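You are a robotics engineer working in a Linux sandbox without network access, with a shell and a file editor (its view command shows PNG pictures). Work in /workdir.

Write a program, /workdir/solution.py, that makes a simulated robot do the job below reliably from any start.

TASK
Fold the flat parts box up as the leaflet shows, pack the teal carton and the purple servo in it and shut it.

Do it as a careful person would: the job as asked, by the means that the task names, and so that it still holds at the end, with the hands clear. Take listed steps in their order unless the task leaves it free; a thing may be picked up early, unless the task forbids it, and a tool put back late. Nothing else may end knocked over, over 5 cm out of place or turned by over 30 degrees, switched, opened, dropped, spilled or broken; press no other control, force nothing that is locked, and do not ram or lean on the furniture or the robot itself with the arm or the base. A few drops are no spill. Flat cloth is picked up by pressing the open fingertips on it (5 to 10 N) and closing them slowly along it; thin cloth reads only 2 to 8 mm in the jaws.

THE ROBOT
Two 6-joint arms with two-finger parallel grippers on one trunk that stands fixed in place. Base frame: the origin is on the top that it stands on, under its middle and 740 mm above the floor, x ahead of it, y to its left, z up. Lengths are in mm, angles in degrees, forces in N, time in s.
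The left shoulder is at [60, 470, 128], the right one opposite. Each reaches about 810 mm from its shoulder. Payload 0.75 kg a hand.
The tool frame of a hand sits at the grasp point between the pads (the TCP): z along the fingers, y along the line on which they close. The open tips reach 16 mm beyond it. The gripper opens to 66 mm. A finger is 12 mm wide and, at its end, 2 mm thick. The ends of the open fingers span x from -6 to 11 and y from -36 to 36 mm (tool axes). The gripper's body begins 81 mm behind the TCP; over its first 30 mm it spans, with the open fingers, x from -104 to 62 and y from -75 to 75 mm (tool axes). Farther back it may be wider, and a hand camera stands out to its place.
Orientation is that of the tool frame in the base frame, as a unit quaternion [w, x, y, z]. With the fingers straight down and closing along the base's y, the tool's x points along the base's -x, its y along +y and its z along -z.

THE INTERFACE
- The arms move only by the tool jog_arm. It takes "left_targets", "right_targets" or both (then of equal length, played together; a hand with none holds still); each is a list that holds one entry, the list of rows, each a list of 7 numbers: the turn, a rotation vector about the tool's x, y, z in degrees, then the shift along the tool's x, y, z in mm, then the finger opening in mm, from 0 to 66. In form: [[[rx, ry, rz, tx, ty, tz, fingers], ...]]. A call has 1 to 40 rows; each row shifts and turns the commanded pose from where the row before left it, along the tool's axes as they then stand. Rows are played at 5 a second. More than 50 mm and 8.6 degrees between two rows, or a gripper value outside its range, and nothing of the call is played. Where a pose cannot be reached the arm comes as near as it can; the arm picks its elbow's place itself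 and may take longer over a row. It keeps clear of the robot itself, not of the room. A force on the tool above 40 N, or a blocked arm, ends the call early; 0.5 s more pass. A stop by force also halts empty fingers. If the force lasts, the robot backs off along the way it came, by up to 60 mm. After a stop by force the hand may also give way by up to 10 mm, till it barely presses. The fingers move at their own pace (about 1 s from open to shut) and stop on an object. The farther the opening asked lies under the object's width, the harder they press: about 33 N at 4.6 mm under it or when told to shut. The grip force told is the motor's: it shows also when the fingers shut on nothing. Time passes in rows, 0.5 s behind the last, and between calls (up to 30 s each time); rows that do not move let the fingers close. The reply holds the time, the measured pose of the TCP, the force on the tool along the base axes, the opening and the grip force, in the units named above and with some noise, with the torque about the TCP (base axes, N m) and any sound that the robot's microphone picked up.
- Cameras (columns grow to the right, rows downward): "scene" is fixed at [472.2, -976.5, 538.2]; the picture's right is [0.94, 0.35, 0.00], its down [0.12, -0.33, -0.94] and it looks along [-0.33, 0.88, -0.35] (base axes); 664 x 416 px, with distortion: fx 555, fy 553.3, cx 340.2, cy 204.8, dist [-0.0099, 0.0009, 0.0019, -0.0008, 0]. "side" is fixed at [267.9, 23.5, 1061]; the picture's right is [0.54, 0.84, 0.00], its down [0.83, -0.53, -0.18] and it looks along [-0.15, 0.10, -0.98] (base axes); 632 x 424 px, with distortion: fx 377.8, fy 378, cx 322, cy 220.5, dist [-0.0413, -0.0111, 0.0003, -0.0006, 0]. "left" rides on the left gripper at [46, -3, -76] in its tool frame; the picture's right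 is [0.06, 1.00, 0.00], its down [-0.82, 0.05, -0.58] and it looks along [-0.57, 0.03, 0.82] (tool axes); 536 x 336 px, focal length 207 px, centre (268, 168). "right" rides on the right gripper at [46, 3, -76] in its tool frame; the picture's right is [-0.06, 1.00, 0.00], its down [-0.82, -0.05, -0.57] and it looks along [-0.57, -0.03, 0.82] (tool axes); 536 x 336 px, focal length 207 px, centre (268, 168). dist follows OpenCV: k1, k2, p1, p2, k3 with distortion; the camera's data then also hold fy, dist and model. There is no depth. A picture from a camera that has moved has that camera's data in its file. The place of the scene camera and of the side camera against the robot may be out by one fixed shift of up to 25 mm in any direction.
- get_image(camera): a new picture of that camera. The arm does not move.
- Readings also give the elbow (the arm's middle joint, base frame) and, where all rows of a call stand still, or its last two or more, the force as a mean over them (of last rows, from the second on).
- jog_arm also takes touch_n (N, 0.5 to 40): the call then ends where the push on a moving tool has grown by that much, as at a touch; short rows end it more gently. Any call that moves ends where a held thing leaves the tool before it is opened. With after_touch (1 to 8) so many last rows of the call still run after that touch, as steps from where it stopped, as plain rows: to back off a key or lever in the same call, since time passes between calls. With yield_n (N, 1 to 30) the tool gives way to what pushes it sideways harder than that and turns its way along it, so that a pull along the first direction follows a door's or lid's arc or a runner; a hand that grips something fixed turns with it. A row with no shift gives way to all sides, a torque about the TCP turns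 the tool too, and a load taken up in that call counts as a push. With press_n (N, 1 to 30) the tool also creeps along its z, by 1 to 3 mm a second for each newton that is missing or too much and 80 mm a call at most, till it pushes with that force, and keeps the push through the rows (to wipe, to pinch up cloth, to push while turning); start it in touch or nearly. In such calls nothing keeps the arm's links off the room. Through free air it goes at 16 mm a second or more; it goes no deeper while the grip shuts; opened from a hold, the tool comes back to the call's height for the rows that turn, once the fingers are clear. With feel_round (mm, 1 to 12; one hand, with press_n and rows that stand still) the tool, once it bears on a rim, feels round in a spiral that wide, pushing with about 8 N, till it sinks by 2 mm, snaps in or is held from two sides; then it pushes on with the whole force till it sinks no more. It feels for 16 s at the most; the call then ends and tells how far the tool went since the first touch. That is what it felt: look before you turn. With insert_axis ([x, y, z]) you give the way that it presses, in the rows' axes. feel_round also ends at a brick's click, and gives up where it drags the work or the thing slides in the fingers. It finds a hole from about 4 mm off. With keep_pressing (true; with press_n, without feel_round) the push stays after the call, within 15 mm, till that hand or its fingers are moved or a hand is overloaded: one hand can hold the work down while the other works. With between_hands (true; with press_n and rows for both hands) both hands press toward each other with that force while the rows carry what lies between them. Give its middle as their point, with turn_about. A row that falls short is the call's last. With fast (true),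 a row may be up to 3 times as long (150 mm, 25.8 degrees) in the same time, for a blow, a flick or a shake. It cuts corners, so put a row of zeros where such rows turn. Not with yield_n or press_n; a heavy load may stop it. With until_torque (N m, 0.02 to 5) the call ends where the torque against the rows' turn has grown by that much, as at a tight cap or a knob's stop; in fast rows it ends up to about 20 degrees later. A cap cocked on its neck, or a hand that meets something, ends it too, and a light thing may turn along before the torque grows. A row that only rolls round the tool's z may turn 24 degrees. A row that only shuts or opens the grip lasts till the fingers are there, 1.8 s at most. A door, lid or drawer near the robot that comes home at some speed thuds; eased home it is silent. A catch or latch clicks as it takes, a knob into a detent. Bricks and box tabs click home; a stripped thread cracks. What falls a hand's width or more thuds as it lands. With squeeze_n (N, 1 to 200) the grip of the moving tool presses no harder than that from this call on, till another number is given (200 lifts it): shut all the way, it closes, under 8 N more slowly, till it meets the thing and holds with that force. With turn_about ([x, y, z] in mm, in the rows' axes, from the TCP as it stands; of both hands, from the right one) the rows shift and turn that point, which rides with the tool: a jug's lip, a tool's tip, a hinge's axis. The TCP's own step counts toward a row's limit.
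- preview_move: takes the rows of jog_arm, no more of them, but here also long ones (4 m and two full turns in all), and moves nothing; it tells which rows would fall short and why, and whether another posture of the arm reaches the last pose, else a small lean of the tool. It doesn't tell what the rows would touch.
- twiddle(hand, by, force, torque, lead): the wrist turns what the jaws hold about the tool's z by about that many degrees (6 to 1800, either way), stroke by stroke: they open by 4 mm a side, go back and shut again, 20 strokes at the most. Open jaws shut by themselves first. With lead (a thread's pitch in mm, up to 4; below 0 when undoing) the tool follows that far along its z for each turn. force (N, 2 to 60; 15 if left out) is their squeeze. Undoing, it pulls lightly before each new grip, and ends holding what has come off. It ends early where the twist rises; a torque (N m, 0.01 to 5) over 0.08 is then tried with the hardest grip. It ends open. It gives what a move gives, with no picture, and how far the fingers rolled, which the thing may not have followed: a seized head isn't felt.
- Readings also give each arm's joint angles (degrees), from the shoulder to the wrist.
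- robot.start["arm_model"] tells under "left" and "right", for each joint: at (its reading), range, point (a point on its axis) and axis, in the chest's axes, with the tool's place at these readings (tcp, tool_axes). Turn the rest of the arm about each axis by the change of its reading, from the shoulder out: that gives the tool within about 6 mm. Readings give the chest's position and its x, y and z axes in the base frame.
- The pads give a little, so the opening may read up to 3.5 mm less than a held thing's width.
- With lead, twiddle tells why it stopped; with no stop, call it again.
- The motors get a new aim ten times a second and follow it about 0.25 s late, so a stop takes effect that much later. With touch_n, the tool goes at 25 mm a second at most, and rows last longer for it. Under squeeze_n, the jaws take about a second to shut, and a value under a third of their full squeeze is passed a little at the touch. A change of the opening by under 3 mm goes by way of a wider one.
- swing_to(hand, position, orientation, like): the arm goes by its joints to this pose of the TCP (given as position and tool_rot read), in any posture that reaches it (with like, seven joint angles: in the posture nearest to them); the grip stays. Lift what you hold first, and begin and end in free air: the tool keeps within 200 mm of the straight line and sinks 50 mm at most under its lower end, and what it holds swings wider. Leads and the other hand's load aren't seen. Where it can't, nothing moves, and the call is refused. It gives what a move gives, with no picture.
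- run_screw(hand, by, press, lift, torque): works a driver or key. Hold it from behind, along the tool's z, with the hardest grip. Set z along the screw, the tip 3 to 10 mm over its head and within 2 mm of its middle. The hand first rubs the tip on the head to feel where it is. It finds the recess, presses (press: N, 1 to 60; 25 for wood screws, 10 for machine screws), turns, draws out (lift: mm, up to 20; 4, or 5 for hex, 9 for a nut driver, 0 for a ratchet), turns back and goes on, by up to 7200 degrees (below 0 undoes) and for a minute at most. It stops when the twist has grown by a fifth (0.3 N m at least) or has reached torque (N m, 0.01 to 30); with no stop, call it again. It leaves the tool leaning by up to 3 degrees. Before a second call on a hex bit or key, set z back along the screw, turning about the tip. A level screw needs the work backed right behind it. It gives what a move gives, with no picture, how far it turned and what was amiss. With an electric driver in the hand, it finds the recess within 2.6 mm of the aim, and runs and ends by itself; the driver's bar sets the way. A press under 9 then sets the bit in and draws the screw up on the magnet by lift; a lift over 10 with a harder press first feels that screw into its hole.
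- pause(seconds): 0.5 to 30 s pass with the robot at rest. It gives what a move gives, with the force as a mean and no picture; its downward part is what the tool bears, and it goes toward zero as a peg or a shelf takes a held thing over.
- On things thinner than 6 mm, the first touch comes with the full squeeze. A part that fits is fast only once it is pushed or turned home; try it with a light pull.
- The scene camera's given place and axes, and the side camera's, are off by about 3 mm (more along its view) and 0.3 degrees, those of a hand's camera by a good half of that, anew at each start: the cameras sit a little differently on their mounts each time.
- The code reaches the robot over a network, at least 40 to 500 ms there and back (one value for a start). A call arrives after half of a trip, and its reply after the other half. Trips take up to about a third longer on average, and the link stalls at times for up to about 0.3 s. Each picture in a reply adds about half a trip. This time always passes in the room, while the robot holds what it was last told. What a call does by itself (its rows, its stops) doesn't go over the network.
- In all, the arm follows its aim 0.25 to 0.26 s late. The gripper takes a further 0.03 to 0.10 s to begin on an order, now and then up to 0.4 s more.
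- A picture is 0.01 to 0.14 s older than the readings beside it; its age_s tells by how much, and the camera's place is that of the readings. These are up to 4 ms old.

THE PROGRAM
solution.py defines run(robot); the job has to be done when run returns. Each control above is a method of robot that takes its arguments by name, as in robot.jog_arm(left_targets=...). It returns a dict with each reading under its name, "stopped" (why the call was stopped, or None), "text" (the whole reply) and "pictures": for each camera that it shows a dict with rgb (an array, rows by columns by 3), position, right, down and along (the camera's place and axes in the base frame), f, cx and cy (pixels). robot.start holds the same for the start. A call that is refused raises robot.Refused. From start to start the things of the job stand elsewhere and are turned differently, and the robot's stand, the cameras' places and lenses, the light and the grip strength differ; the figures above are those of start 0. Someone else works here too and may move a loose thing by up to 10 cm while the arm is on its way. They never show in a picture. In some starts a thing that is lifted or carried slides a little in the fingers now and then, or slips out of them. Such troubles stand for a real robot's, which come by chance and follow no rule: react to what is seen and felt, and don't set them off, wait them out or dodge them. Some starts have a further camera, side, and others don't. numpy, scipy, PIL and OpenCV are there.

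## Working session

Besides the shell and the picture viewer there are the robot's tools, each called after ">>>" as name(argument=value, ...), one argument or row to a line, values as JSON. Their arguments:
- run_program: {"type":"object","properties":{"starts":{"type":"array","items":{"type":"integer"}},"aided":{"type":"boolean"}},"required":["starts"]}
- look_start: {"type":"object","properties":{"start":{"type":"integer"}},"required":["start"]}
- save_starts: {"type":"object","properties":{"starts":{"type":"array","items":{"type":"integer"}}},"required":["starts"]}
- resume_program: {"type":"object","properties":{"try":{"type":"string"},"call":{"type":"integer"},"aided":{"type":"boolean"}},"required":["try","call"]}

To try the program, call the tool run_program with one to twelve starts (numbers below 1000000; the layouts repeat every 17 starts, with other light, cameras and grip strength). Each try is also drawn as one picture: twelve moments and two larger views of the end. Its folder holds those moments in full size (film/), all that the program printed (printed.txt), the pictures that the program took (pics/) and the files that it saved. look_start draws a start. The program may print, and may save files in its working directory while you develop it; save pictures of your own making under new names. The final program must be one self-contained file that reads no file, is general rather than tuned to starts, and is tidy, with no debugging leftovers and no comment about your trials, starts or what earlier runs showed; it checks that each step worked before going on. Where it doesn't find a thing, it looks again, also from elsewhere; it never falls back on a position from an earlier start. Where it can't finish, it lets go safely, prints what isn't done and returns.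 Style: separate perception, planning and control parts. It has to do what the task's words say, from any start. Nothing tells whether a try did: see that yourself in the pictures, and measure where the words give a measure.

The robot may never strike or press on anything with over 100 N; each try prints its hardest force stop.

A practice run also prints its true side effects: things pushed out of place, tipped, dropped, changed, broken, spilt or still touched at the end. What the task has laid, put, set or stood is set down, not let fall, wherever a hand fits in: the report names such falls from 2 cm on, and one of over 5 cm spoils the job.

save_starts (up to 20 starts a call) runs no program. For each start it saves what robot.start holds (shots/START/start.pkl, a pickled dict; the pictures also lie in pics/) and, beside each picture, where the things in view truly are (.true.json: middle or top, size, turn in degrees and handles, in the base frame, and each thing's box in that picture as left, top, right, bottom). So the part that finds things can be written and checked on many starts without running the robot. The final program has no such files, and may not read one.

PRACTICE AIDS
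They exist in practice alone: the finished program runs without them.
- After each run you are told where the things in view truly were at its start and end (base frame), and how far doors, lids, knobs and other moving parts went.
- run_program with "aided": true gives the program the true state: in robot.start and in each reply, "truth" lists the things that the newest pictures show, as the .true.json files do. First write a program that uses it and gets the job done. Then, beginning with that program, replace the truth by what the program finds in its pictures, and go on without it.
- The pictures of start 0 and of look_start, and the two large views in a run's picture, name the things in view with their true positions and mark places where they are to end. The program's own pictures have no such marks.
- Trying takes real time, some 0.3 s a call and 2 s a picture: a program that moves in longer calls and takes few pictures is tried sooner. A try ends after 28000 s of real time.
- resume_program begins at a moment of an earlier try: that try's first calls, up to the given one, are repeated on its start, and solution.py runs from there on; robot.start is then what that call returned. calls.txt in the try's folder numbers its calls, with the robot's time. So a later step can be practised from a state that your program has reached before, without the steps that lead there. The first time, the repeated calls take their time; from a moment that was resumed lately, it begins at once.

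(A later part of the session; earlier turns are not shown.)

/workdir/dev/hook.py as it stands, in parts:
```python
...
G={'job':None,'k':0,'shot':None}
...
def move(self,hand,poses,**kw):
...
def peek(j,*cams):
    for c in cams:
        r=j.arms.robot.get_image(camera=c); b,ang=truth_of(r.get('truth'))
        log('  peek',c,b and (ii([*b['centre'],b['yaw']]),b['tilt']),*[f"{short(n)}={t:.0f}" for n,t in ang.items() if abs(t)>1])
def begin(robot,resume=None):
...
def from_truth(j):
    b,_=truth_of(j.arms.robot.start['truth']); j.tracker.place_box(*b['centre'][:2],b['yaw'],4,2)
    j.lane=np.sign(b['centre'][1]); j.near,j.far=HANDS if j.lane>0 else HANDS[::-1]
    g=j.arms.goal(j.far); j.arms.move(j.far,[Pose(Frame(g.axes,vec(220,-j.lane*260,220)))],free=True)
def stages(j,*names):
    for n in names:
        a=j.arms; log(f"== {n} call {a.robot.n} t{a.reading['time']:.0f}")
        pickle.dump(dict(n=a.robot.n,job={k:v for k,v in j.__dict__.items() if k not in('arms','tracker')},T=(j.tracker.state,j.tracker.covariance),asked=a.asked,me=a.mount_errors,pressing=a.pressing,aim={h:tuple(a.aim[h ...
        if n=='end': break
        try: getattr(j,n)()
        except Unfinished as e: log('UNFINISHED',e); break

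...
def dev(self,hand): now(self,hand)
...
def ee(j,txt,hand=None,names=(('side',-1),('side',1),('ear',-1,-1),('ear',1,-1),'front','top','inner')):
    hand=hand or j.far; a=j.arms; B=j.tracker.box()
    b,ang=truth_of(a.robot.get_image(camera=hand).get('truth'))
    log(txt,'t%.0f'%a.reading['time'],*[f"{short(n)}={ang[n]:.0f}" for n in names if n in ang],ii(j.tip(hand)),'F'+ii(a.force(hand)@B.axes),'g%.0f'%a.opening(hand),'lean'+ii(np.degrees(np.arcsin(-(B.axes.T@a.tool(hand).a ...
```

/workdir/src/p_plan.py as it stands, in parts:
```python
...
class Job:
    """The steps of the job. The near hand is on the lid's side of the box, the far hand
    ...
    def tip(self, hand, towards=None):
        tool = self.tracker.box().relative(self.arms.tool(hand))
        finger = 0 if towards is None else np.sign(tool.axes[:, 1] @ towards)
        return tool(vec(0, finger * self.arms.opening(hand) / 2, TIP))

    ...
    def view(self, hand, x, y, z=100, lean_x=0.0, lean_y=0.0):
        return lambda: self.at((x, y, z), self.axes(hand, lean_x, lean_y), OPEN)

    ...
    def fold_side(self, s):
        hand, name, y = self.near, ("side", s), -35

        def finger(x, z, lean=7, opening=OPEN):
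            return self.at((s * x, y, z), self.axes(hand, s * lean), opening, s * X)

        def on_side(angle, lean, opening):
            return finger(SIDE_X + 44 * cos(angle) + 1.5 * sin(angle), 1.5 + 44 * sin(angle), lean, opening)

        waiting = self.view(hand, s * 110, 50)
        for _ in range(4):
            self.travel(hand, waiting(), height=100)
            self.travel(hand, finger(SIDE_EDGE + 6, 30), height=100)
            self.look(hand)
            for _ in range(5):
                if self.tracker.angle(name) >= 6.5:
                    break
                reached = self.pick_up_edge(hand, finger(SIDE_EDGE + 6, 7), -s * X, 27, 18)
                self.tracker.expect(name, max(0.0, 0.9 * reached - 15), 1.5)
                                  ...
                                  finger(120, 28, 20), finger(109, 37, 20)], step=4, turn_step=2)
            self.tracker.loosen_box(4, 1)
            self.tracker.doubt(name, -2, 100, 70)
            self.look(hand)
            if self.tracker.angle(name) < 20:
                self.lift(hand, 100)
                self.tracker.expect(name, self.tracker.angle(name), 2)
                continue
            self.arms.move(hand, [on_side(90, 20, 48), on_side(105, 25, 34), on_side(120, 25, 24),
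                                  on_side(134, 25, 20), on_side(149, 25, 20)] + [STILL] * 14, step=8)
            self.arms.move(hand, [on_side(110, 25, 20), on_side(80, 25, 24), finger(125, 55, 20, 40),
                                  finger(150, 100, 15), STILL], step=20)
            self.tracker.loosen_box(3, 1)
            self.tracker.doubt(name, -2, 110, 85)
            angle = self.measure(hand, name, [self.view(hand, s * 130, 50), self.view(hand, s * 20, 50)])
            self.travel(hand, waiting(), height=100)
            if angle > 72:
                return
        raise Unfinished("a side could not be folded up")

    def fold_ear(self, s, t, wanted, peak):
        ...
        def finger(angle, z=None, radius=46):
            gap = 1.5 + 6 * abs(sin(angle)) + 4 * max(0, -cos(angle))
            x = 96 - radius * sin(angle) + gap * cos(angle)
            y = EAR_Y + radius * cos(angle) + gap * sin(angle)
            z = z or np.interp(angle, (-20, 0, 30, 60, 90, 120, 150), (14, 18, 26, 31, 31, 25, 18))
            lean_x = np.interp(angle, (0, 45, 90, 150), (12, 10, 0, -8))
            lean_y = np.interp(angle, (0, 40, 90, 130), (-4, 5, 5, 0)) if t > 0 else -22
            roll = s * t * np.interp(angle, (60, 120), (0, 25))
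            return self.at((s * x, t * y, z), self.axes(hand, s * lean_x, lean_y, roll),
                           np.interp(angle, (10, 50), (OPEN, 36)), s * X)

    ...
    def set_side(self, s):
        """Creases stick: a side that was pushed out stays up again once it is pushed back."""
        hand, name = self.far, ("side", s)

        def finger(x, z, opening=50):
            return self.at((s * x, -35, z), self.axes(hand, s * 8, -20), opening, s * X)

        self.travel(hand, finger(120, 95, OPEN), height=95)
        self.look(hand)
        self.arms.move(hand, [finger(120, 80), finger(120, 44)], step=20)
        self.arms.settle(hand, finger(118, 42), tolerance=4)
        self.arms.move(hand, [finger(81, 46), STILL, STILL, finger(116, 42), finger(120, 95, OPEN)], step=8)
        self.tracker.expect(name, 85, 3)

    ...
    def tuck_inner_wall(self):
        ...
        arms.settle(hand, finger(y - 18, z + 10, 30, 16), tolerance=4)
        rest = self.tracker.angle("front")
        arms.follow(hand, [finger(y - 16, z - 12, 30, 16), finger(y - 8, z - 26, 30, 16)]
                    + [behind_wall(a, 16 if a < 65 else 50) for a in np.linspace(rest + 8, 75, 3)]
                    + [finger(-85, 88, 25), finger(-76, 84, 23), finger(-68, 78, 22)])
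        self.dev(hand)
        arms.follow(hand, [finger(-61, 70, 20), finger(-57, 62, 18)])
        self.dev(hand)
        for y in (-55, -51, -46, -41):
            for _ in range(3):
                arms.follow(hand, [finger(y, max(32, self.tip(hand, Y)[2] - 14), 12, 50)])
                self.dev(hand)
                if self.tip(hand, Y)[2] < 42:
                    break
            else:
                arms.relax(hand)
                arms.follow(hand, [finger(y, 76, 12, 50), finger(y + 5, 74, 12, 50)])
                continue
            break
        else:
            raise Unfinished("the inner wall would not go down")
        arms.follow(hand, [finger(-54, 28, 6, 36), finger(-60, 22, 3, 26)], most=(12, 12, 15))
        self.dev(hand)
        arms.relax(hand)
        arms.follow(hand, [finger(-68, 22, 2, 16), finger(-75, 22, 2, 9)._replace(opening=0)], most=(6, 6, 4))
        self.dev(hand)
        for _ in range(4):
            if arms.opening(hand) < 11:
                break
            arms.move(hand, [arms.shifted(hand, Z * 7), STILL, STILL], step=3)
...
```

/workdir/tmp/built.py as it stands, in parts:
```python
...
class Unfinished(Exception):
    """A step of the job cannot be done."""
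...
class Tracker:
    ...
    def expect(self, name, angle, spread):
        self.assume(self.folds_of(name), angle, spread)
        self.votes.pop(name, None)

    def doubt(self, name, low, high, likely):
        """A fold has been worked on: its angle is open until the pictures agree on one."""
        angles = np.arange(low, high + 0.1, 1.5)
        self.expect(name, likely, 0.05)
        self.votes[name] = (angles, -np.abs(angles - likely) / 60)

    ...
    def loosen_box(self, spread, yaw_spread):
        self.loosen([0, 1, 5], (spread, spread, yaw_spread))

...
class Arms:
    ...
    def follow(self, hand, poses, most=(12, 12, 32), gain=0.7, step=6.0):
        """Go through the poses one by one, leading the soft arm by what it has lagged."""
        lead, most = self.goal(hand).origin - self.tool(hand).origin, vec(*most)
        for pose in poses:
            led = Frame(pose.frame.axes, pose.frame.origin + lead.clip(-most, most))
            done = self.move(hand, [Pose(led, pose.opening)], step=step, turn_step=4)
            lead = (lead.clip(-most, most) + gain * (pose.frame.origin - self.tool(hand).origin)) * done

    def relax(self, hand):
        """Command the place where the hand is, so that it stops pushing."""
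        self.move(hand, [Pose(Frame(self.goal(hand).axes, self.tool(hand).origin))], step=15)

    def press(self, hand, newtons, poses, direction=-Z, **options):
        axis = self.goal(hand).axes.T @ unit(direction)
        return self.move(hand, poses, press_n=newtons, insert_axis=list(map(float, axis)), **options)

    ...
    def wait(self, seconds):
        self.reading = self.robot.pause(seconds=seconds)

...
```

```bash
cd /workdir; python3 - <<'E'
p='src/p_plan.py'; s=open(p).read()
s=s.replace('''on_side(134, 25, 20), on_side(149, 25, 20)] + [STILL] * 14, step=8)
''','''on_side(134, 25, 20), on_side(149, 22, 16)], step=8)
            self.dev(hand)
            self.arms.follow(hand, [on_side(156, 18, 12), on_side(163, 15, 10), on_side(168, 15, 10)], most=(8, 8, 8))
            self.dev(hand)
            self.arms.press(hand, 6 if s < 0 else 12, [STILL] * 8)
            self.dev(hand)
            self.arms.wait(25 if s < 0 else 8)
            self.dev(hand)
''')
s=s.replace('''self.arms.move(hand, [on_side(110, 25, 20), on_side(80, 25, 24)''','''self.arms.move(hand, [on_side(140, 22, 16), on_side(110, 25, 20), on_side(80, 25, 24)''')
s=s.replace('''            self.tracker.doubt(name, -2, 110, 85)
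''','''            self.tracker.doubt(name, -2, 110, 85)
            for t in (-1, 1):
                self.tracker.expect(("ear", s, t), -35, 8)
''')
open(p,'w').write(s)
E
cat > solution.py <<'E'
exec(open('/workdir/dev/hook.py').read())
def run(robot):
    G['cheat']=1; G['maxfails']=6; G['quiet']=1
    j=begin(robot); from_truth(j)
    Job.dev=lambda s,h:ee(s,'>',h,(('side',-1),('side',1),('ear',-1,-1),('ear',-1,1),('ear',1,-1),('ear',1,1)))
    stages(j,'prepare','fold_sides','end'); peek(j,'scene')
E
```

```text
(no output)
```

>>> run_program(
  starts=[4,12],
  aided=true,
)

```text
start 4: the program ran to its end; ended at 132 s after 76 calls; force stops 7, the hardest at 46 N; side effects: post box is still touched; picture: runs/047_start4/film.png
truly, at the start (base frame, mm): flat parts box middle [182.0, -202.0, 2.0], turned -176.0 degrees; teal carton middle [59.0, 181.0, 8.0], turned -84.0 degrees; flat parts box inside top [182.0, -204.0, 3.0], turned -176.0 degrees; purple servo middle [138.0, 244.0, 10.0], turned -82.0 degrees; flat parts box left front ear middle [294.0, -86.0, 2.0], turned to -0.0 degrees (shut 90.0, open 0.0); red t-shirt middle [337.0, 247.0, 40.0]; flat parts box inner wall middle [169.0, -27.0, 2.0], turned to -0.0 degrees (shut 90.0, open 0.0); box leaflet middle [470.0, -198.0, 133.0], turned -81.0 degrees; flat parts box wall top middle [172.0, -59.0, 2.0], turned to -0.0 degrees (shut 90.0, open 0.0); white basket middle [325.0, 265.0, 30.0], turned -90.0 degrees; flat parts box front wall middle [174.0, -91.0, 2.0], turned to -0.0 degrees (shut 90.0, open 0.0); flat parts box left side middle [303.0, -193.0, 2.0], turned to 0.0 degrees (shut 90.0, open 0.0); flat parts box left back ear middle [310.0, -300.0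, 2.0], turned to 0.0 degrees (shut 90.0, open 0.0); flat parts box back wall middle [191.0, -312.0, 2.0], turned to -0.0 degrees (shut 90.0, open 0.0); flat parts box left lid wing middle [308.0, -413.0, 2.0], turned to 0.0 degrees (shut 90.0, open 0.0); flat parts box lid middle [198.0, -418.0, 2.0], turned to 0.0 degrees (shut 90.0, open 0.0)
truly, at the end (base frame, mm): flat parts box middle [115.0, -209.0, 2.0], turned 168.0 degrees; teal carton middle [59.0, 181.0, 8.0], turned -84.0 degrees; flat parts box inside top [115.0, -211.0, 3.0], turned 168.0 degrees; purple servo middle [138.0, 244.0, 10.0], turned -82.0 degrees; flat parts box left side middle [212.0, -230.0, 30.0], turned to 76.6 degrees (shut 90.0, open 0.0); flat parts box back wall middle [92.0, -317.0, 2.0], turned to -0.0 degrees (shut 90.0, open 0.0); flat parts box left back ear middle [195.0, -336.0, 28.0], turned to -12.4 degrees (shut 90.0, open 0.0); flat parts box left front ear middle [240.0, -127.0, 28.0], turned to -12.5 degrees (shut 90.0, open 0.0); flat parts box front wall middle [139.0, -101.0, 2.0], turned to 0.1 degrees (shut 90.0, open 0.0); flat parts box right side middle [-2.0, -183.0, 2.0], turned to 0.1 degrees (shut 90.0, open 0.0); flat parts box wall top middle [146.0, -69.0, 2.0], turned to 0.0 degrees (shut 90.0, open 0.0); flat parts box right back ear middle [-25.0, -288.0, 2.0], turned to 0.2 degrees (shut 90.0, open 0.0); flat parts box lid middle [69.0, -420.0, 2.0], turned to -0.0 degrees (shut 90.0, open 0.0); flat parts box inner wall middle [153.0, -38.0, 2.0], turned to 0.0 degrees (shut 90.0, open 0.0); flat parts box left lid wing middle [176.0, -447.0, 2.0], turned to 0.1 degrees (shut 90.0, open 0.0); flat parts box right front ear middle [21.0, -78.0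, 2.0], turned to 0.2 degrees (shut 90.0, open 0.0)
truly, parts that move: flat parts box left front ear turns from 90 (shut) to 0 (open) degrees: -0 at the start, -38.4 to -0 on the way, -12.5 at the end; flat parts box inner wall turns from 90 (shut) to 0 (open) degrees: -0 at the start, -0 to -0 on the way, 0 at the end; flat parts box wall top turns from 90 (shut) to 0 (open) degrees: -0 at the start, -0 to -0 on the way, 0 at the end; flat parts box front wall turns from 90 (shut) to 0 (open) degrees: -0 at the start, -0 to 0.2 on the way, 0.1 at the end; flat parts box left side turns from 90 (shut) to 0 (open) degrees: 0 at the start, 0 to 149 on the way, 76.6 at the end; flat parts box left back ear turns from 90 (shut) to 0 (open) degrees: 0 at the start, -38.5 to 0.2 on the way, -12.4 at the end; flat parts box back wall turns from 90 (shut) to 0 (open) degrees: -0 at the start, -0.3 to -0 on the way, -0 at the end; flat parts box left lid wing turns from 90 (shut) to 0 (open) degrees: 0 at the start, 0 to 0.1 on the way, 0.1 at the end

start 12: the program ran to its end; ended at 192 s after 99 calls; force stops 3, the hardest at 54 N; side effects: post box is still touched; picture: runs/047_start12/film.png
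truly, at the start (base frame, mm): flat parts box middle [150.0, -128.0, 2.0], turned 172.0 degrees; teal carton middle [18.0, 239.0, 8.0], turned 15.0 degrees; flat parts box inside top [150.0, -130.0, 3.0], turned 172.0 degrees; purple servo middle [119.0, 213.0, 10.0], turned -28.0 degrees; red t-shirt middle [337.0, 247.0, 40.0]; flat parts box left side middle [270.0, -146.0, 2.0], turned to 0.0 degrees (shut 90.0, open 0.0); box leaflet middle [475.0, -232.0, 133.0], turned -89.0 degrees; flat parts box left front ear middle [285.0, -40.0, 2.0], turned to -0.0 degrees (shut 90.0, open 0.0); white basket middle [325.0, 265.0, 30.0], turned -90.0 degrees; flat parts box left back ear middle [254.0, -253.0, 2.0], turned to 0.0 degrees (shut 90.0, open 0.0); flat parts box front wall middle [167.0, -19.0, 2.0], turned to -0.0 degrees (shut 90.0, open 0.0); flat parts box wall top middle [171.0, 13.0, 2.0], turned to -0.0 degrees (shut 90.0, open 0.0); flat parts box inner wall middle [176.0, 45.0, 2.0], turned to -0.0 degrees (shut 90.0, open 0.0); flat parts box back wall middle [134.0, -238.0, 2.0], turned to -0.0 degrees (shut 90.0, open 0.0); flat parts box left lid wing middle [226.0, -362.0, 2.0], turned to 0.0 degrees (shut 90.0, open 0.0); flat parts box right side middle [31.0, -111.0, 2.0], turned to -0.0 degrees (shut 90.0, open 0.0)
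truly, at the end (base frame, mm): flat parts box middle [164.0, -227.0, 2.0], turned 168.0 degrees; teal carton middle [18.0, 239.0, 8.0], turned 15.0 degrees; flat parts box inside top [164.0, -228.0, 3.0], turned 168.0 degrees; purple servo middle [119.0, 213.0, 10.0], turned -28.0 degrees; flat parts box front wall middle [187.0, -118.0, 2.0], turned to 0.1 degrees (shut 90.0, open 0.0); flat parts box left side middle [257.0, -246.0, 30.0], turned to 83.3 degrees (shut 90.0, open 0.0); flat parts box left front ear middle [287.0, -144.0, 29.0], turned to -15.3 degrees (shut 90.0, open 0.0); flat parts box wall top middle [194.0, -86.0, 2.0], turned to -0.0 degrees (shut 90.0, open 0.0); flat parts box right side middle [75.0, -208.0, 31.0], turned to 91.8 degrees (shut 90.0, open 0.0); flat parts box right back ear middle [39.0, -306.0, 31.0], turned to -30.3 degrees (shut 90.0, open 0.0); flat parts box inner wall middle [201.0, -55.0, 2.0], turned to -0.0 degrees (shut 90.0, open 0.0); flat parts box right front ear middle [82.0, -103.0, 31.0], turned to -30.8 degrees (shut 90.0, open 0.0); flat parts box back wall middle [141.0, -335.0, 2.0], turned to 0.0 degrees (shut 90.0, open 0.0); flat parts box left back ear middle [242.0, -352.0, 29.0], turned to -15.3 degrees (shut 90.0, open 0.0); flat parts box right lid wing middle [11.0, -419.0, 2.0], turned to 0.1 degrees (shut 90.0, open 0.0); flat parts box lid middle [119.0, -438.0, 2.0], turned to -0.0 degrees (shut 90.0, open 0.0)
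truly, parts that move: flat parts box left side turns from 90 (shut) to 0 (open) degrees: 0 at the start, 0 to 147.6 on the way, 83.3 at the end; flat parts box left front ear turns from 90 (shut) to 0 (open) degrees: -0 at the start, -34.5 to -0 on the way, -15.3 at the end; flat parts box left back ear turns from 90 (shut) to 0 (open) degrees: 0 at the start, -34.9 to 0.2 on the way, -15.3 at the end; flat parts box front wall turns from 90 (shut) to 0 (open) degrees: -0 at the start, -0 to 0.3 on the way, 0.1 at the end; flat parts box wall top turns from 90 (shut) to 0 (open) degrees: -0 at the start, -0 to -0 on the way, -0 at the end; flat parts box inner wall turns from 90 (shut) to 0 (open) degrees: -0 at the start, -0 to -0 on the way, -0 at the end; flat parts box back wall turns from 90 (shut) to 0 (open) degrees: -0 at the start, -0.3 to 0.1 on the way, 0 at the end; flat parts box left lid wing turns from 90 (shut) to 0 (open) degrees: 0 at the start, 0 to 0.1 on the way, 0.1 at the end
```

```bash
cd /workdir; W=190 dev/L | grep -v keep_press
```

```text
/workdir/runs/047_start12
== prepare call 1 t1
== fold_sides call 9 t15
 picked 28
 L5r 23/52 (140 -209 175) T(141 -211 175) s-=10/10
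 L6r 23/61 (138 -212 174) T(137 -213 173) s-=46/46[7]
> t71 s-=140 s+=0 e--=-9 e-+=-9 e+-=0 e++=0 (-53 -35 32) F(-4 3 17) g17 lean(-22 1) T(137 -213 2 173 0)
 !44 stopped in row 2 (right hand): the force on the tool passed 
#46 fold_side848 N (-49 -35 26) lag(-3 1 1) F(1 3 3) g20 q(54 8 119 16 64 -41) 
> t79 s-=146 s+=0 e--=-28 e-+=-28 e+-=0 e++=0 (-48 -34 24) F(2 11 35) g19 lean(-15 1) T(134 -215 2 174 0)
> t81 s-=145 s+=0 e--=-26 e-+=-26 e+-=0 e++=0 (-48 -34 26) F(1 7 11) g18 lean(-15 0) T(135 -216 2 174 0)
> t108 s-=145 s+=0 e--=-26 e-+=-26 e+-=0 e++=0 (-49 -33 27) F(1 7 13) g17 lean(-15 0) T(135 -217 2 175 0)
 !53 stopped in row 8 (left hand): the force on the tool passed i
#55 fold_side854 N (-89 -32 44) lag(0 0 -1) F(2 2 2) g66 q(47 14 108 17 77 -46) 
 L7r 21/50 (147 -217 166) T(144 -216 163) s-=84/86[3] e--=-15/-35 e-+=-15/-35
 L8r 22/49 (145 -217 164) T(145 -222 163) s-=84/84[13]
 picked 27
 L10r 24/54 (163 -223 166) T(161 -226 167) s+=10/10
 L11r 22/53 (164 -225 167) T(164 -227 168) s+=54/55[9]
> t162 s-=83 s+=140 e--=-15 e-+=-15 e+-=-10 e++=-10 (51 -37 31) F(4 0 15) g16 lean(22 0) T(164 -227 2 168 0)
 !88 stopped in row 1 (right hand): the force on the tool passed 
#90 fold_side848 N (47 -37 21) lag(7 0 -1) F(1 3 7) g15 q(86 2 129 -20 55 17) 
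> t169 s-=83 s+=152 e--=-15 e-+=-15 e+-=-50 e++=-51 (47 -37 21) F(1 3 7) g15 lean(15 2) T(164 -227 2 168 0)
> t176 s-=83 s+=154 e--=-15 e-+=-15 e+-=-56 e++=-57 (46 -37 20) F(2 4 15) g14 lean(15 2) T(164 -227 2 168 0)
> t186 s-=83 s+=155 e--=-15 e-+=-15 e+-=-56 e++=-58 (46 -37 19) F(1 4 14) g14 lean(15 2) T(164 -227 2 168 0)
 L12r 24/50 (167 -225 167) T(164 -226 168) s+=92/91[12] e+-=-31/-35 e++=-30/-35
== end call 98 t192
 peek scene ('(164 -227 2 168)', 0) s-=83 e--=-15 s+=92 e++=-30 e+-=-31 e-+=-15
99 192.2 s get_image
/workdir/runs/047_start4
== prepare call 1 t2
== fold_sides call 8 t13
 picked 27
 L5r 24/55 (130 -204 180) T(131 -206 -179) s-=10/10
 L6r 25/63 (127 -207 179) T(125 -208 178) s-=48/49[8]
> t61 s-=139 s+=0 e--=-7 e-+=-7 e+-=0 e++=0 (-54 -36 34) F(-8 0 16) g16 lean(-22 1) T(125 -208 2 178 0)
 !42 stopped in row 2 (right hand): the force on the tool passed 
#44 fold_side848 N (-50 -35 27) lag(-4 1 1) F(2 5 2) g18 q(58 8 119 16 63 -39) 
> t68 s-=149 s+=0 e--=-34 e-+=-34 e+-=0 e++=0 (-48 -34 25) F(5 17 32) g18 lean(-15 1) T(123 -209 2 179 0)
> t70 s-=148 s+=0 e--=-36 e-+=-36 e+-=0 e++=0 (-47 -34 26) F(5 12 11) g16 lean(-15 0) T(123 -209 2 179 0)
> t96 s-=148 s+=0 e--=-35 e-+=-35 e+-=0 e++=0 (-48 -34 26) F(3 9 13) g16 lean(-15 -0) T(124 -210 2 179 0)
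 !51 stopped in row 8 (right hand): the force on the tool passed 
#53 fold_side854 N (-93 -24 35) lag(-1 5 -5) F(-0 1 -7) g59 q(51 16 107 13 77 -44) 
 L7r 23/52 (137 -197 164) T(136 -197 163) s-=88/88[6] e--=-17/-35 e-+=-17/-35
 !55 stopped in row 3 (right hand): the force on the tool passed 
#57 travel713 N (-84 -18 42) lag(-2 5 -5) F(-1 2 -7) g66 q(50 17 106 11 83 -41) 
 !58 stopped in row 4 (right hand): the force on the tool passed 
#60 travel713 N (-88 -0 52) lag(-6 2 -2) F(-1 5 -8) g66 q(50 17 105 9 88 -38) 
 !61 stopped in row 4 (right hand): the force on the tool passed 
#63 travel713 N (-86 12 54) lag(-2 1 -1) F(-1 2 -8) g66 q(50 16 107 7 89 -35) 
 L8r 33/87 (136 -196 164) T(135 -194 163) s-=77/88
 !65 stopped in row 4 (left hand): the force on the tool passed i
#67 settle613 N (-73 21 29) lag(-21 7 1) F(-2 5 -9) g66 q(55 12 115 5 78 -34) 
 picked 0
 L9r 33/78 (131 -201 166) T(122 -199 167) s-=70/77 e--=-12/-17 e-+=-12/-17
 !73 stopped in row 4 (left hand): the force on the tool passed i
#75 settle613 N (-62 24 30) lag(-0 -0 0) F(3 5 -1) g66 q(58 8 119 3 74 -32) 
UNFINISHED dev: too many failed moves
 peek scene ('(115 -209 2 168)', 0) s-=77 e-+=-12 e--=-12
76 131.9 s get_image
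```

```bash
cd /workdir; python3 - <<'E'
p='src/p_plan.py'; s=open(p).read()
a=s.index('            self.arms.move(hand, [on_side(90, 20, 48)'); b=s.index('            self.tracker.loosen_box(3, 1)\n            self.tracker.doubt(name, -2, 110, 85)')
s=s[:a]+'''            self.arms.move(hand, [on_side(90, 20, 48), on_side(105, 25, 34), on_side(120, 25, 22),
                                  on_side(132, 22, 14), on_side(142, 20, 12)], step=8)
            flatten = self.tracker.box().axes @ vec(-s * sin(145), 0, cos(145))
            self.arms.press(hand, newtons, [STILL] * 12, direction=flatten)
            self.dev(hand)
            self.arms.wait(14)
            self.dev(hand)
            self.arms.move(hand, [on_side(135, 20, 12), on_side(110, 22, 16), on_side(85, 20, 20),
                                  finger(101, 75, 15, 20), finger(104, 100, 10), STILL], step=15)
'''+s[b:]
s=s.replace('''        waiting = self.view(hand, s * 110, 50)
''','''        waiting, newtons = self.view(hand, s * 110, 50), 11
''')
s=s.replace('''            if angle > 72:
                return
''','''            if angle > 85.5:
                return
            newtons += 4
''')
s=s.replace("self.tracker.doubt(name, -2, 110, 85)","self.tracker.doubt(name, -2, 110, 90)").replace('("ear", s, t), -35, 8)','("ear", s, t), -25, 10)')
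s=s.replace("(14, 18, 26, 31, 31, 25, 18))","(16, 18, 22, 25, 25, 22, 18))")
s=s.replace("self.tracker.expect(name, 85, 3)","self.tracker.expect(name, 89, 3)")
a=s.index('        for y in (-55, -51, -46, -41):'); b=s.index('        arms.follow(hand, [finger(-54, 28, 6, 36)')
s=s[:a]+'''        for y in (-54, -49, -45):
            for _ in range(3):
                if self.tip(hand, Y)[2] > 48:
                    arms.follow(hand, [finger(y, self.tip(hand, Y)[2] - 14, 14, 58)], most=(8, 8, 32))
                    self.dev(hand)
            if self.tip(hand, Y)[2] < 54:
                break
            arms.relax(hand)
            arms.follow(hand, [finger(y, 76, 14, 58), finger(y + 5, 74, 14, 58)])
        else:
            raise Unfinished("the inner wall would not go down")
        arms.follow(hand, [finger(-53, 38, 10, 48)])
'''+s[b:]
open(p,'w').write(s)
E
cat > solution.py <<'E'
exec(open('/workdir/dev/hook.py').read())
def run(robot):
    G['cheat']=1; G['maxfails']=5; G['quiet']=1
    j=begin(robot); from_truth(j)
    Job.dev=lambda s,h:ee(s,'>',h,(('side',-1),('side',1),('ear',-1,-1),('ear',1,-1),'front','top','inner'))
    stages(j,'prepare','fold_sides','fold_back_ears','fold_front_ears','fold_front','advance','tuck_inner_wall','end'); peek(j,'scene')
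E
```

```text
(no output)
```

>>> run_program(
  starts=[4,12],
  aided=true,
)

```text
start 4: the program ran to its end; ended at 202 s after 91 calls; force stops 0; side effects: post box is still touched; picture: runs/048_start4/film.png
truly, at the start (base frame, mm): flat parts box middle [182.0, -202.0, 2.0], turned -176.0 degrees; teal carton middle [59.0, 181.0, 8.0], turned -84.0 degrees; flat parts box inside top [182.0, -204.0, 3.0], turned -176.0 degrees; purple servo middle [138.0, 244.0, 10.0], turned -82.0 degrees; flat parts box left front ear middle [294.0, -86.0, 2.0], turned to -0.0 degrees (shut 90.0, open 0.0); red t-shirt middle [337.0, 247.0, 40.0]; flat parts box inner wall middle [169.0, -27.0, 2.0], turned to -0.0 degrees (shut 90.0, open 0.0); box leaflet middle [470.0, -198.0, 133.0], turned -81.0 degrees; flat parts box wall top middle [172.0, -59.0, 2.0], turned to -0.0 degrees (shut 90.0, open 0.0); white basket middle [325.0, 265.0, 30.0], turned -90.0 degrees; flat parts box front wall middle [174.0, -91.0, 2.0], turned to -0.0 degrees (shut 90.0, open 0.0); flat parts box left side middle [303.0, -193.0, 2.0], turned to 0.0 degrees (shut 90.0, open 0.0); flat parts box left back ear middle [310.0, -300.0, 2.0], turned to 0.0 degrees (shut 90.0, open 0.0); flat parts box back wall middle [191.0, -312.0, 2.0], turned to -0.0 degrees (shut 90.0, open 0.0); flat parts box left lid wing middle [308.0, -413.0, 2.0], turned to 0.0 degrees (shut 90.0, open 0.0); flat parts box lid middle [198.0, -418.0, 2.0], turned to 0.0 degrees (shut 90.0, open 0.0)
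truly, at the end (base frame, mm): flat parts box middle [130.0, -209.0, 2.0], turned -180.0 degrees; teal carton middle [59.0, 181.0, 8.0], turned -84.0 degrees; flat parts box inside top [130.0, -211.0, 3.0], turned -180.0 degrees; purple servo middle [138.0, 244.0, 10.0], turned -82.0 degrees; flat parts box front wall middle [130.0, -98.0, 2.0], turned to 0.2 degrees (shut 90.0, open 0.0); flat parts box wall top middle [129.0, -66.0, 2.0], turned to -0.0 degrees (shut 90.0, open 0.0); flat parts box left side middle [224.0, -209.0, 31.0], turned to 83.9 degrees (shut 90.0, open 0.0); flat parts box left back ear middle [225.0, -317.0, 30.0], turned to -0.7 degrees (shut 90.0, open 0.0); flat parts box inner wall middle [129.0, -34.0, 2.0], turned to -0.0 degrees (shut 90.0, open 0.0); flat parts box left front ear middle [224.0, -101.0, 30.0], turned to -0.7 degrees (shut 90.0, open 0.0); flat parts box right front ear middle [9.0, -102.0, 2.0], turned to 0.1 degrees (shut 90.0, open 0.0); flat parts box right side middle [9.0, -209.0, 2.0], turned to 0.1 degrees (shut 90.0, open 0.0); flat parts box back wall middle [130.0, -320.0, 2.0], turned to -0.1 degrees (shut 90.0, open 0.0); flat parts box left lid wing middle [239.0, -429.0, 2.0], turned to 0.0 degrees (shut 90.0, open 0.0); flat parts box lid middle [130.0, -425.0, 2.0], turned to 0.1 degrees (shut 90.0, open 0.0); flat parts box right back ear middle [9.0, -317.0, 2.0], turned to 0.1 degrees (shut 90.0, open 0.0)
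truly, parts that move: flat parts box left front ear turns from 90 (shut) to 0 (open) degrees: -0 at the start, -12.4 to -0 on the way, -0.7 at the end; flat parts box inner wall turns from 90 (shut) to 0 (open) degrees: -0 at the start, -0 to -0 on the way, -0 at the end; flat parts box wall top turns from 90 (shut) to 0 (open) degrees: -0 at the start, -0 to -0 on the way, -0 at the end; flat parts box front wall turns from 90 (shut) to 0 (open) degrees: -0 at the start, -0 to 0.2 on the way, 0.2 at the end; flat parts box left side turns from 90 (shut) to 0 (open) degrees: 0 at the start, 0 to 140.8 on the way, 83.9 at the end; flat parts box left back ear turns from 90 (shut) to 0 (open) degrees: 0 at the start, -12.4 to 0.1 on the way, -0.7 at the end; flat parts box back wall turns from 90 (shut) to 0 (open) degrees: -0 at the start, -0.3 to -0 on the way, -0.1 at the end; flat parts box left lid wing turns from 90 (shut) to 0 (open) degrees: 0 at the start, 0 to 0 on the way, 0 at the end

start 12: the program ran to its end; ended at 399 s after 175 calls; force stops 0; side effects: post box is still touched; picture: runs/048_start12/film.png
truly, at the start (base frame, mm): flat parts box middle [150.0, -128.0, 2.0], turned 172.0 degrees; teal carton middle [18.0, 239.0, 8.0], turned 15.0 degrees; flat parts box inside top [150.0, -130.0, 3.0], turned 172.0 degrees; purple servo middle [119.0, 213.0, 10.0], turned -28.0 degrees; red t-shirt middle [337.0, 247.0, 40.0]; flat parts box left side middle [270.0, -146.0, 2.0], turned to 0.0 degrees (shut 90.0, open 0.0); box leaflet middle [475.0, -232.0, 133.0], turned -89.0 degrees; flat parts box left front ear middle [285.0, -40.0, 2.0], turned to -0.0 degrees (shut 90.0, open 0.0); white basket middle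 [325.0, 265.0, 30.0], turned -90.0 degrees; flat parts box left back ear middle [254.0, -253.0, 2.0], turned to 0.0 degrees (shut 90.0, open 0.0); flat parts box front wall middle [167.0, -19.0, 2.0], turned to -0.0 degrees (shut 90.0, open 0.0); flat parts box wall top middle [171.0, 13.0, 2.0], turned to -0.0 degrees (shut 90.0, open 0.0); flat parts box inner wall middle [176.0, 45.0, 2.0], turned to -0.0 degrees (shut 90.0, open 0.0); flat parts box back wall middle [134.0, -238.0, 2.0], turned to -0.0 degrees (shut 90.0, open 0.0); flat parts box left lid wing middle [226.0, -362.0, 2.0], turned to 0.0 degrees (shut 90.0, open 0.0); flat parts box right side middle [31.0, -111.0, 2.0], turned to -0.0 degrees (shut 90.0, open 0.0)
truly, at the end (base frame, mm): flat parts box middle [174.0, -204.0, 2.0], turned 180.0 degrees; teal carton middle [18.0, 239.0, 8.0], turned 15.0 degrees; flat parts box inside top [174.0, -206.0, 3.0], turned 180.0 degrees; purple servo middle [119.0, 213.0, 10.0], turned -28.0 degrees; flat parts box front wall middle [174.0, -94.0, 2.0], turned to 0.3 degrees (shut 90.0, open 0.0); flat parts box wall top middle [174.0, -61.0, 2.0], turned to -0.1 degrees (shut 90.0, open 0.0); flat parts box right side middle [76.0, -204.0, 30.0], turned to 76.8 degrees (shut 90.0, open 0.0); flat parts box right front ear middle [76.0, -97.0, 30.0], turned to -0.0 degrees (shut 90.0, open 0.0); flat parts box right back ear middle [76.0, -312.0, 30.0], turned to 0.1 degrees (shut 90.0, open 0.0); flat parts box inner wall middle [174.0, -29.0, 2.0], turned to -0.0 degrees (shut 90.0, open 0.0); flat parts box left front ear middle [273.0, -97.0, 30.0], turned to -10.1 degrees (shut 90.0, open 0.0); flat parts box left side middle [268.0, -204.0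, 31.0], turned to 85.7 degrees (shut 90.0, open 0.0); flat parts box back wall middle [174.0, -315.0, 2.0], turned to -0.2 degrees (shut 90.0, open 0.0); flat parts box right lid wing middle [65.0, -424.0, 2.0], turned to 0.0 degrees (shut 90.0, open 0.0); flat parts box left back ear middle [273.0, -312.0, 30.0], turned to -10.0 degrees (shut 90.0, open 0.0); flat parts box lid middle [174.0, -421.0, 2.0], turned to 0.1 degrees (shut 90.0, open 0.0)
truly, parts that move: flat parts box left side turns from 90 (shut) to 0 (open) degrees: 0 at the start, 0 to 144.8 on the way, 85.7 at the end; flat parts box left front ear turns from 90 (shut) to 0 (open) degrees: -0 at the start, -23.4 to -0 on the way, -10.1 at the end; flat parts box left back ear turns from 90 (shut) to 0 (open) degrees: 0 at the start, -23.4 to 0.2 on the way, -10 at the end; flat parts box front wall turns from 90 (shut) to 0 (open) degrees: -0 at the start, -0 to 0.5 on the way, 0.3 at the end; flat parts box wall top turns from 90 (shut) to 0 (open) degrees: -0 at the start, -0.1 to -0 on the way, -0.1 at the end; flat parts box inner wall turns from 90 (shut) to 0 (open) degrees: -0 at the start, -0 to -0 on the way, -0 at the end; flat parts box back wall turns from 90 (shut) to 0 (open) degrees: -0 at the start, -0.3 to -0 on the way, -0.2 at the end; flat parts box left lid wing turns from 90 (shut) to 0 (open) degrees: 0 at the start, 0 to 0.1 on the way, 0.1 at the end
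```

```bash
cd /workdir; W=150 dev/L | grep -v "keep_press\|picked"
```

```text
/workdir/runs/048_start12
== prepare call 1 t1
== fold_sides call 9 t16
 L5r 24/54 (139 -207 175) T(140 -208 174) s-=11/12
 L6r 24/61 (137 -210 174) T(136 -210 172) s-=46/46[8]
> t75 s-=137 s+=0 e--=-4 e+-=0 front=0 top=-0 inner=-0 (-54 -34 33) F(-3 1 17) g16 lean(-19 1) T(135 -210 2 172 0)
> t90 s-=138 s+=0 e--=-6 e+-=0 front=0 top=-0 inner=-0 (-53 -34 32) F(-1 3 15) g16 lean(-19 1) T(135 -210 2 172 0)
 L7r 26/65 (138 -211 174) T(136 -210 172) s-=82/82[4] e--=-1/-25 e-+=-1/-25
 L8r 25/54 (136 -210 173) T(136 -210 172) s-=82/82[14]
 L10r 26/62 (137 -210 173) T(136 -210 172) s-=82/80[7]
> t118 s-=140 s+=0 e--=-12 e+-=0 front=0 top=-0 inner=-0 (-53 -35 31) F(-3 3 20) g16 lean(-19 1) T(136 -210 2 172 0)
> t133 s-=141 s+=0 e--=-13 e+-=0 front=0 top=-0 inner=-0 (-53 -35 31) F(-3 5 20) g16 lean(-19 1) T(136 -210 2 172 0)
 L11r 27/67 (139 -211 173) T(136 -210 172) s-=84/85[4] e--=-1/-25 e-+=-1/-25
 L12r 25/54 (138 -211 172) T(136 -210 172) s-=84/84[16]
 L14r 27/62 (136 -212 172) T(136 -210 172) s-=84/80[5]
> t161 s-=144 s+=0 e--=-20 e+-=0 front=0 top=-0 inner=-0 (-53 -35 30) F(-5 6 25) g16 lean(-19 1) T(136 -210 2 172 0)
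> t176 s-=145 s+=0 e--=-23 e+-=0 front=0 top=-0 inner=-0 (-53 -35 29) F(-4 4 21) g16 lean(-19 1) T(136 -210 2 172 0)
 L15r 26/67 (140 -213 173) T(136 -210 172) s-=86/88[3] e--=-10/-25 e-+=-10/-25
 L16r 22/47 (138 -212 172) T(136 -210 172) s-=86/86[14]
 L19r 26/59 (173 -214 179) T(169 -208 179) s+=6/7
 L20r 24/54 (176 -214 179) T(173 -207 -179) s+=50/52[9]
> t247 s-=86 s+=122 e--=-10 e+-=0 front=0 top=-0 inner=-0 (64 -40 35) F(9 6 12) g16 lean(21 1) T(174 -207 2 -179 0)
> t262 s-=86 s+=122 e--=-10 e+-=0 front=0 top=-0 inner=-0 (64 -40 36) F(9 3 8) g16 lean(21 1) T(174 -206 2 -179 0)
 L21r 25/56 (178 -213 180) T(174 -206 -179) s+=72/90[0] e+-=0/-25 e++=0/-25
 L22r 29/59 (174 -214 179) T(174 -206 -179) s+=72/88[0]
 L23r 42/102 (175 -212 179) T(174 -206 -179) s+=72/76[9]
 L25r 23/50 (178 -213 179) T(173 -206 -179) s+=72/72[7]
> t292 s-=86 s+=126 e--=-10 e+-=0 front=0 top=-0 inner=-0 (62 -40 36) F(12 7 17) g16 lean(21 1) T(174 -206 2 -179 0)
> t307 s-=86 s+=126 e--=-10 e+-=0 front=0 top=-0 inner=-0 (61 -40 36) F(11 6 17) g16 lean(21 1) T(174 -206 2 -179 0)
 L26r 25/58 (177 -213 179) T(174 -206 -179) s+=74/76[4] e+-=0/-25 e++=0/-25
 L27r 31/66 (177 -213 179) T(174 -206 -179) s+=74/76[9]
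 L29r 23/52 (180 -214 178) T(174 -206 -179) s+=74/74[6]
> t334 s-=86 s+=128 e--=-10 e+-=0 front=0 top=-0 inner=-0 (60 -38 35) F(14 9 21) g16 lean(21 1) T(174 -205 2 -179 0)
> t349 s-=86 s+=129 e--=-10 e+-=0 front=0 top=-0 inner=-0 (60 -39 35) F(11 9 20) g17 lean(21 1) T(174 -205 2 -180 0)
 L30r 26/58 (178 -213 178) T(174 -205 -180) s+=76/78[3] e+-=0/-25 e++=0/-25
 L31r 32/66 (178 -213 178) T(174 -205 -180) s+=76/78[7]
 L33r 21/49 (181 -213 178) T(174 -205 -180) s+=76/76[8]
> t375 s-=86 s+=129 e--=-10 e+-=0 front=0 top=-0 inner=-0 (60 -39 35) F(13 9 25) g17 lean(21 1) T(174 -205 2 -180 0)
> t390 s-=86 s+=130 e--=-10 e+-=-0 front=0 top=-0 inner=-0 (60 -39 35) F(12 8 22) g17 lean(21 2) T(174 -204 2 -180 0)
 L34r 26/58 (179 -213 178) T(174 -204 -180) s+=77/78[3] e+-=-0/-25 e++=0/-25
 L35r 31/63 (180 -213 178) T(174 -204 -180) s+=77/78[9]
UNFINISHED a side could not be folded up
 peek scene ('(174 -204 2 180)', 0) s+=77 e--=-10 s-=86 e-+=-10
175 399.2 s get_image
/workdir/runs/048_start4
== prepare call 1 t2
== fold_sides call 8 t14
 L5r 23/52 (131 -204 180) T(132 -206 -179) s-=10/10
 L6r 22/61 (130 -207 179) T(129 -208 180) s-=49/50[9]
> t66 s-=132 s+=0 e--=-0 e+-=0 front=0 top=0 inner=0 (-57 -35 35) F(-7 -2 16) g15 lean(-20 1) T(129 -208 2 180 0)
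> t81 s-=134 s+=0 e--=-0 e+-=0 front=0 top=0 inner=0 (-56 -35 35) F(-4 3 15) g15 lean(-20 1) T(129 -208 2 180 0)
 L7r 27/65 (130 -209 179) T(129 -209 180) s-=79/80[4] e--=-0/-25 e-+=-0/-25
 L8r 30/63 (131 -209 179) T(129 -209 180) s-=79/80[13]
 L10r 26/60 (135 -213 180) T(129 -209 180) s-=79/84[5]
> t106 s-=138 s+=0 e--=-8 e+-=0 front=0 top=0 inner=0 (-48 -35 30) F(-5 1 21) g16 lean(-19 1) T(129 -209 2 180 0)
> t120 s-=139 s+=0 e--=-10 e+-=0 front=0 top=-0 inner=0 (-48 -35 29) F(-3 3 19) g16 lean(-19 1) T(129 -209 2 180 0)
 L11r 28/67 (132 -211 180) T(129 -209 180) s-=83/84[3] e--=-0/-25 e-+=-0/-25
 L12r 26/52 (129 -210 179) T(129 -209 180) s-=83/73[6]
 L14r 26/59 (131 -211 179) T(129 -209 180) s-=83/82[5]
> t145 s-=139 s+=0 e--=-8 e+-=0 front=0 top=-0 inner=-0 (-54 -37 34) F(-6 3 26) g15 lean(-20 2) T(129 -209 2 180 0)
> t160 s-=140 s+=0 e--=-10 e+-=0 front=0 top=-0 inner=-0 (-53 -37 33) F(-4 7 23) g15 lean(-20 2) T(129 -209 2 180 0)
 L15r 27/64 (132 -212 179) T(129 -209 180) s-=83/84[5] e--=-1/-25 e-+=-1/-25
 L17r 27/59 (131 -212 179) T(130 -209 180) s-=83/80[7]
> t181 s-=140 s+=0 e--=-10 e+-=0 front=0 top=-0 inner=-0 (-54 -36 32) F(-6 6 32) g15 lean(-20 2) T(130 -209 2 180 0)
> t196 s-=141 s+=0 e--=-12 e+-=0 front=0 top=-0 inner=-0 (-53 -37 32) F(-4 8 28) g15 lean(-20 2) T(130 -209 2 -180 0)
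 L18r 27/66 (132 -213 179) T(130 -209 -180) s-=84/84[5] e--=-1/-25 e-+=-1/-25
UNFINISHED a side could not be folded up
 peek scene ('(130 -209 2 -180)', 0) s-=84
91 201.5 s get_image
```

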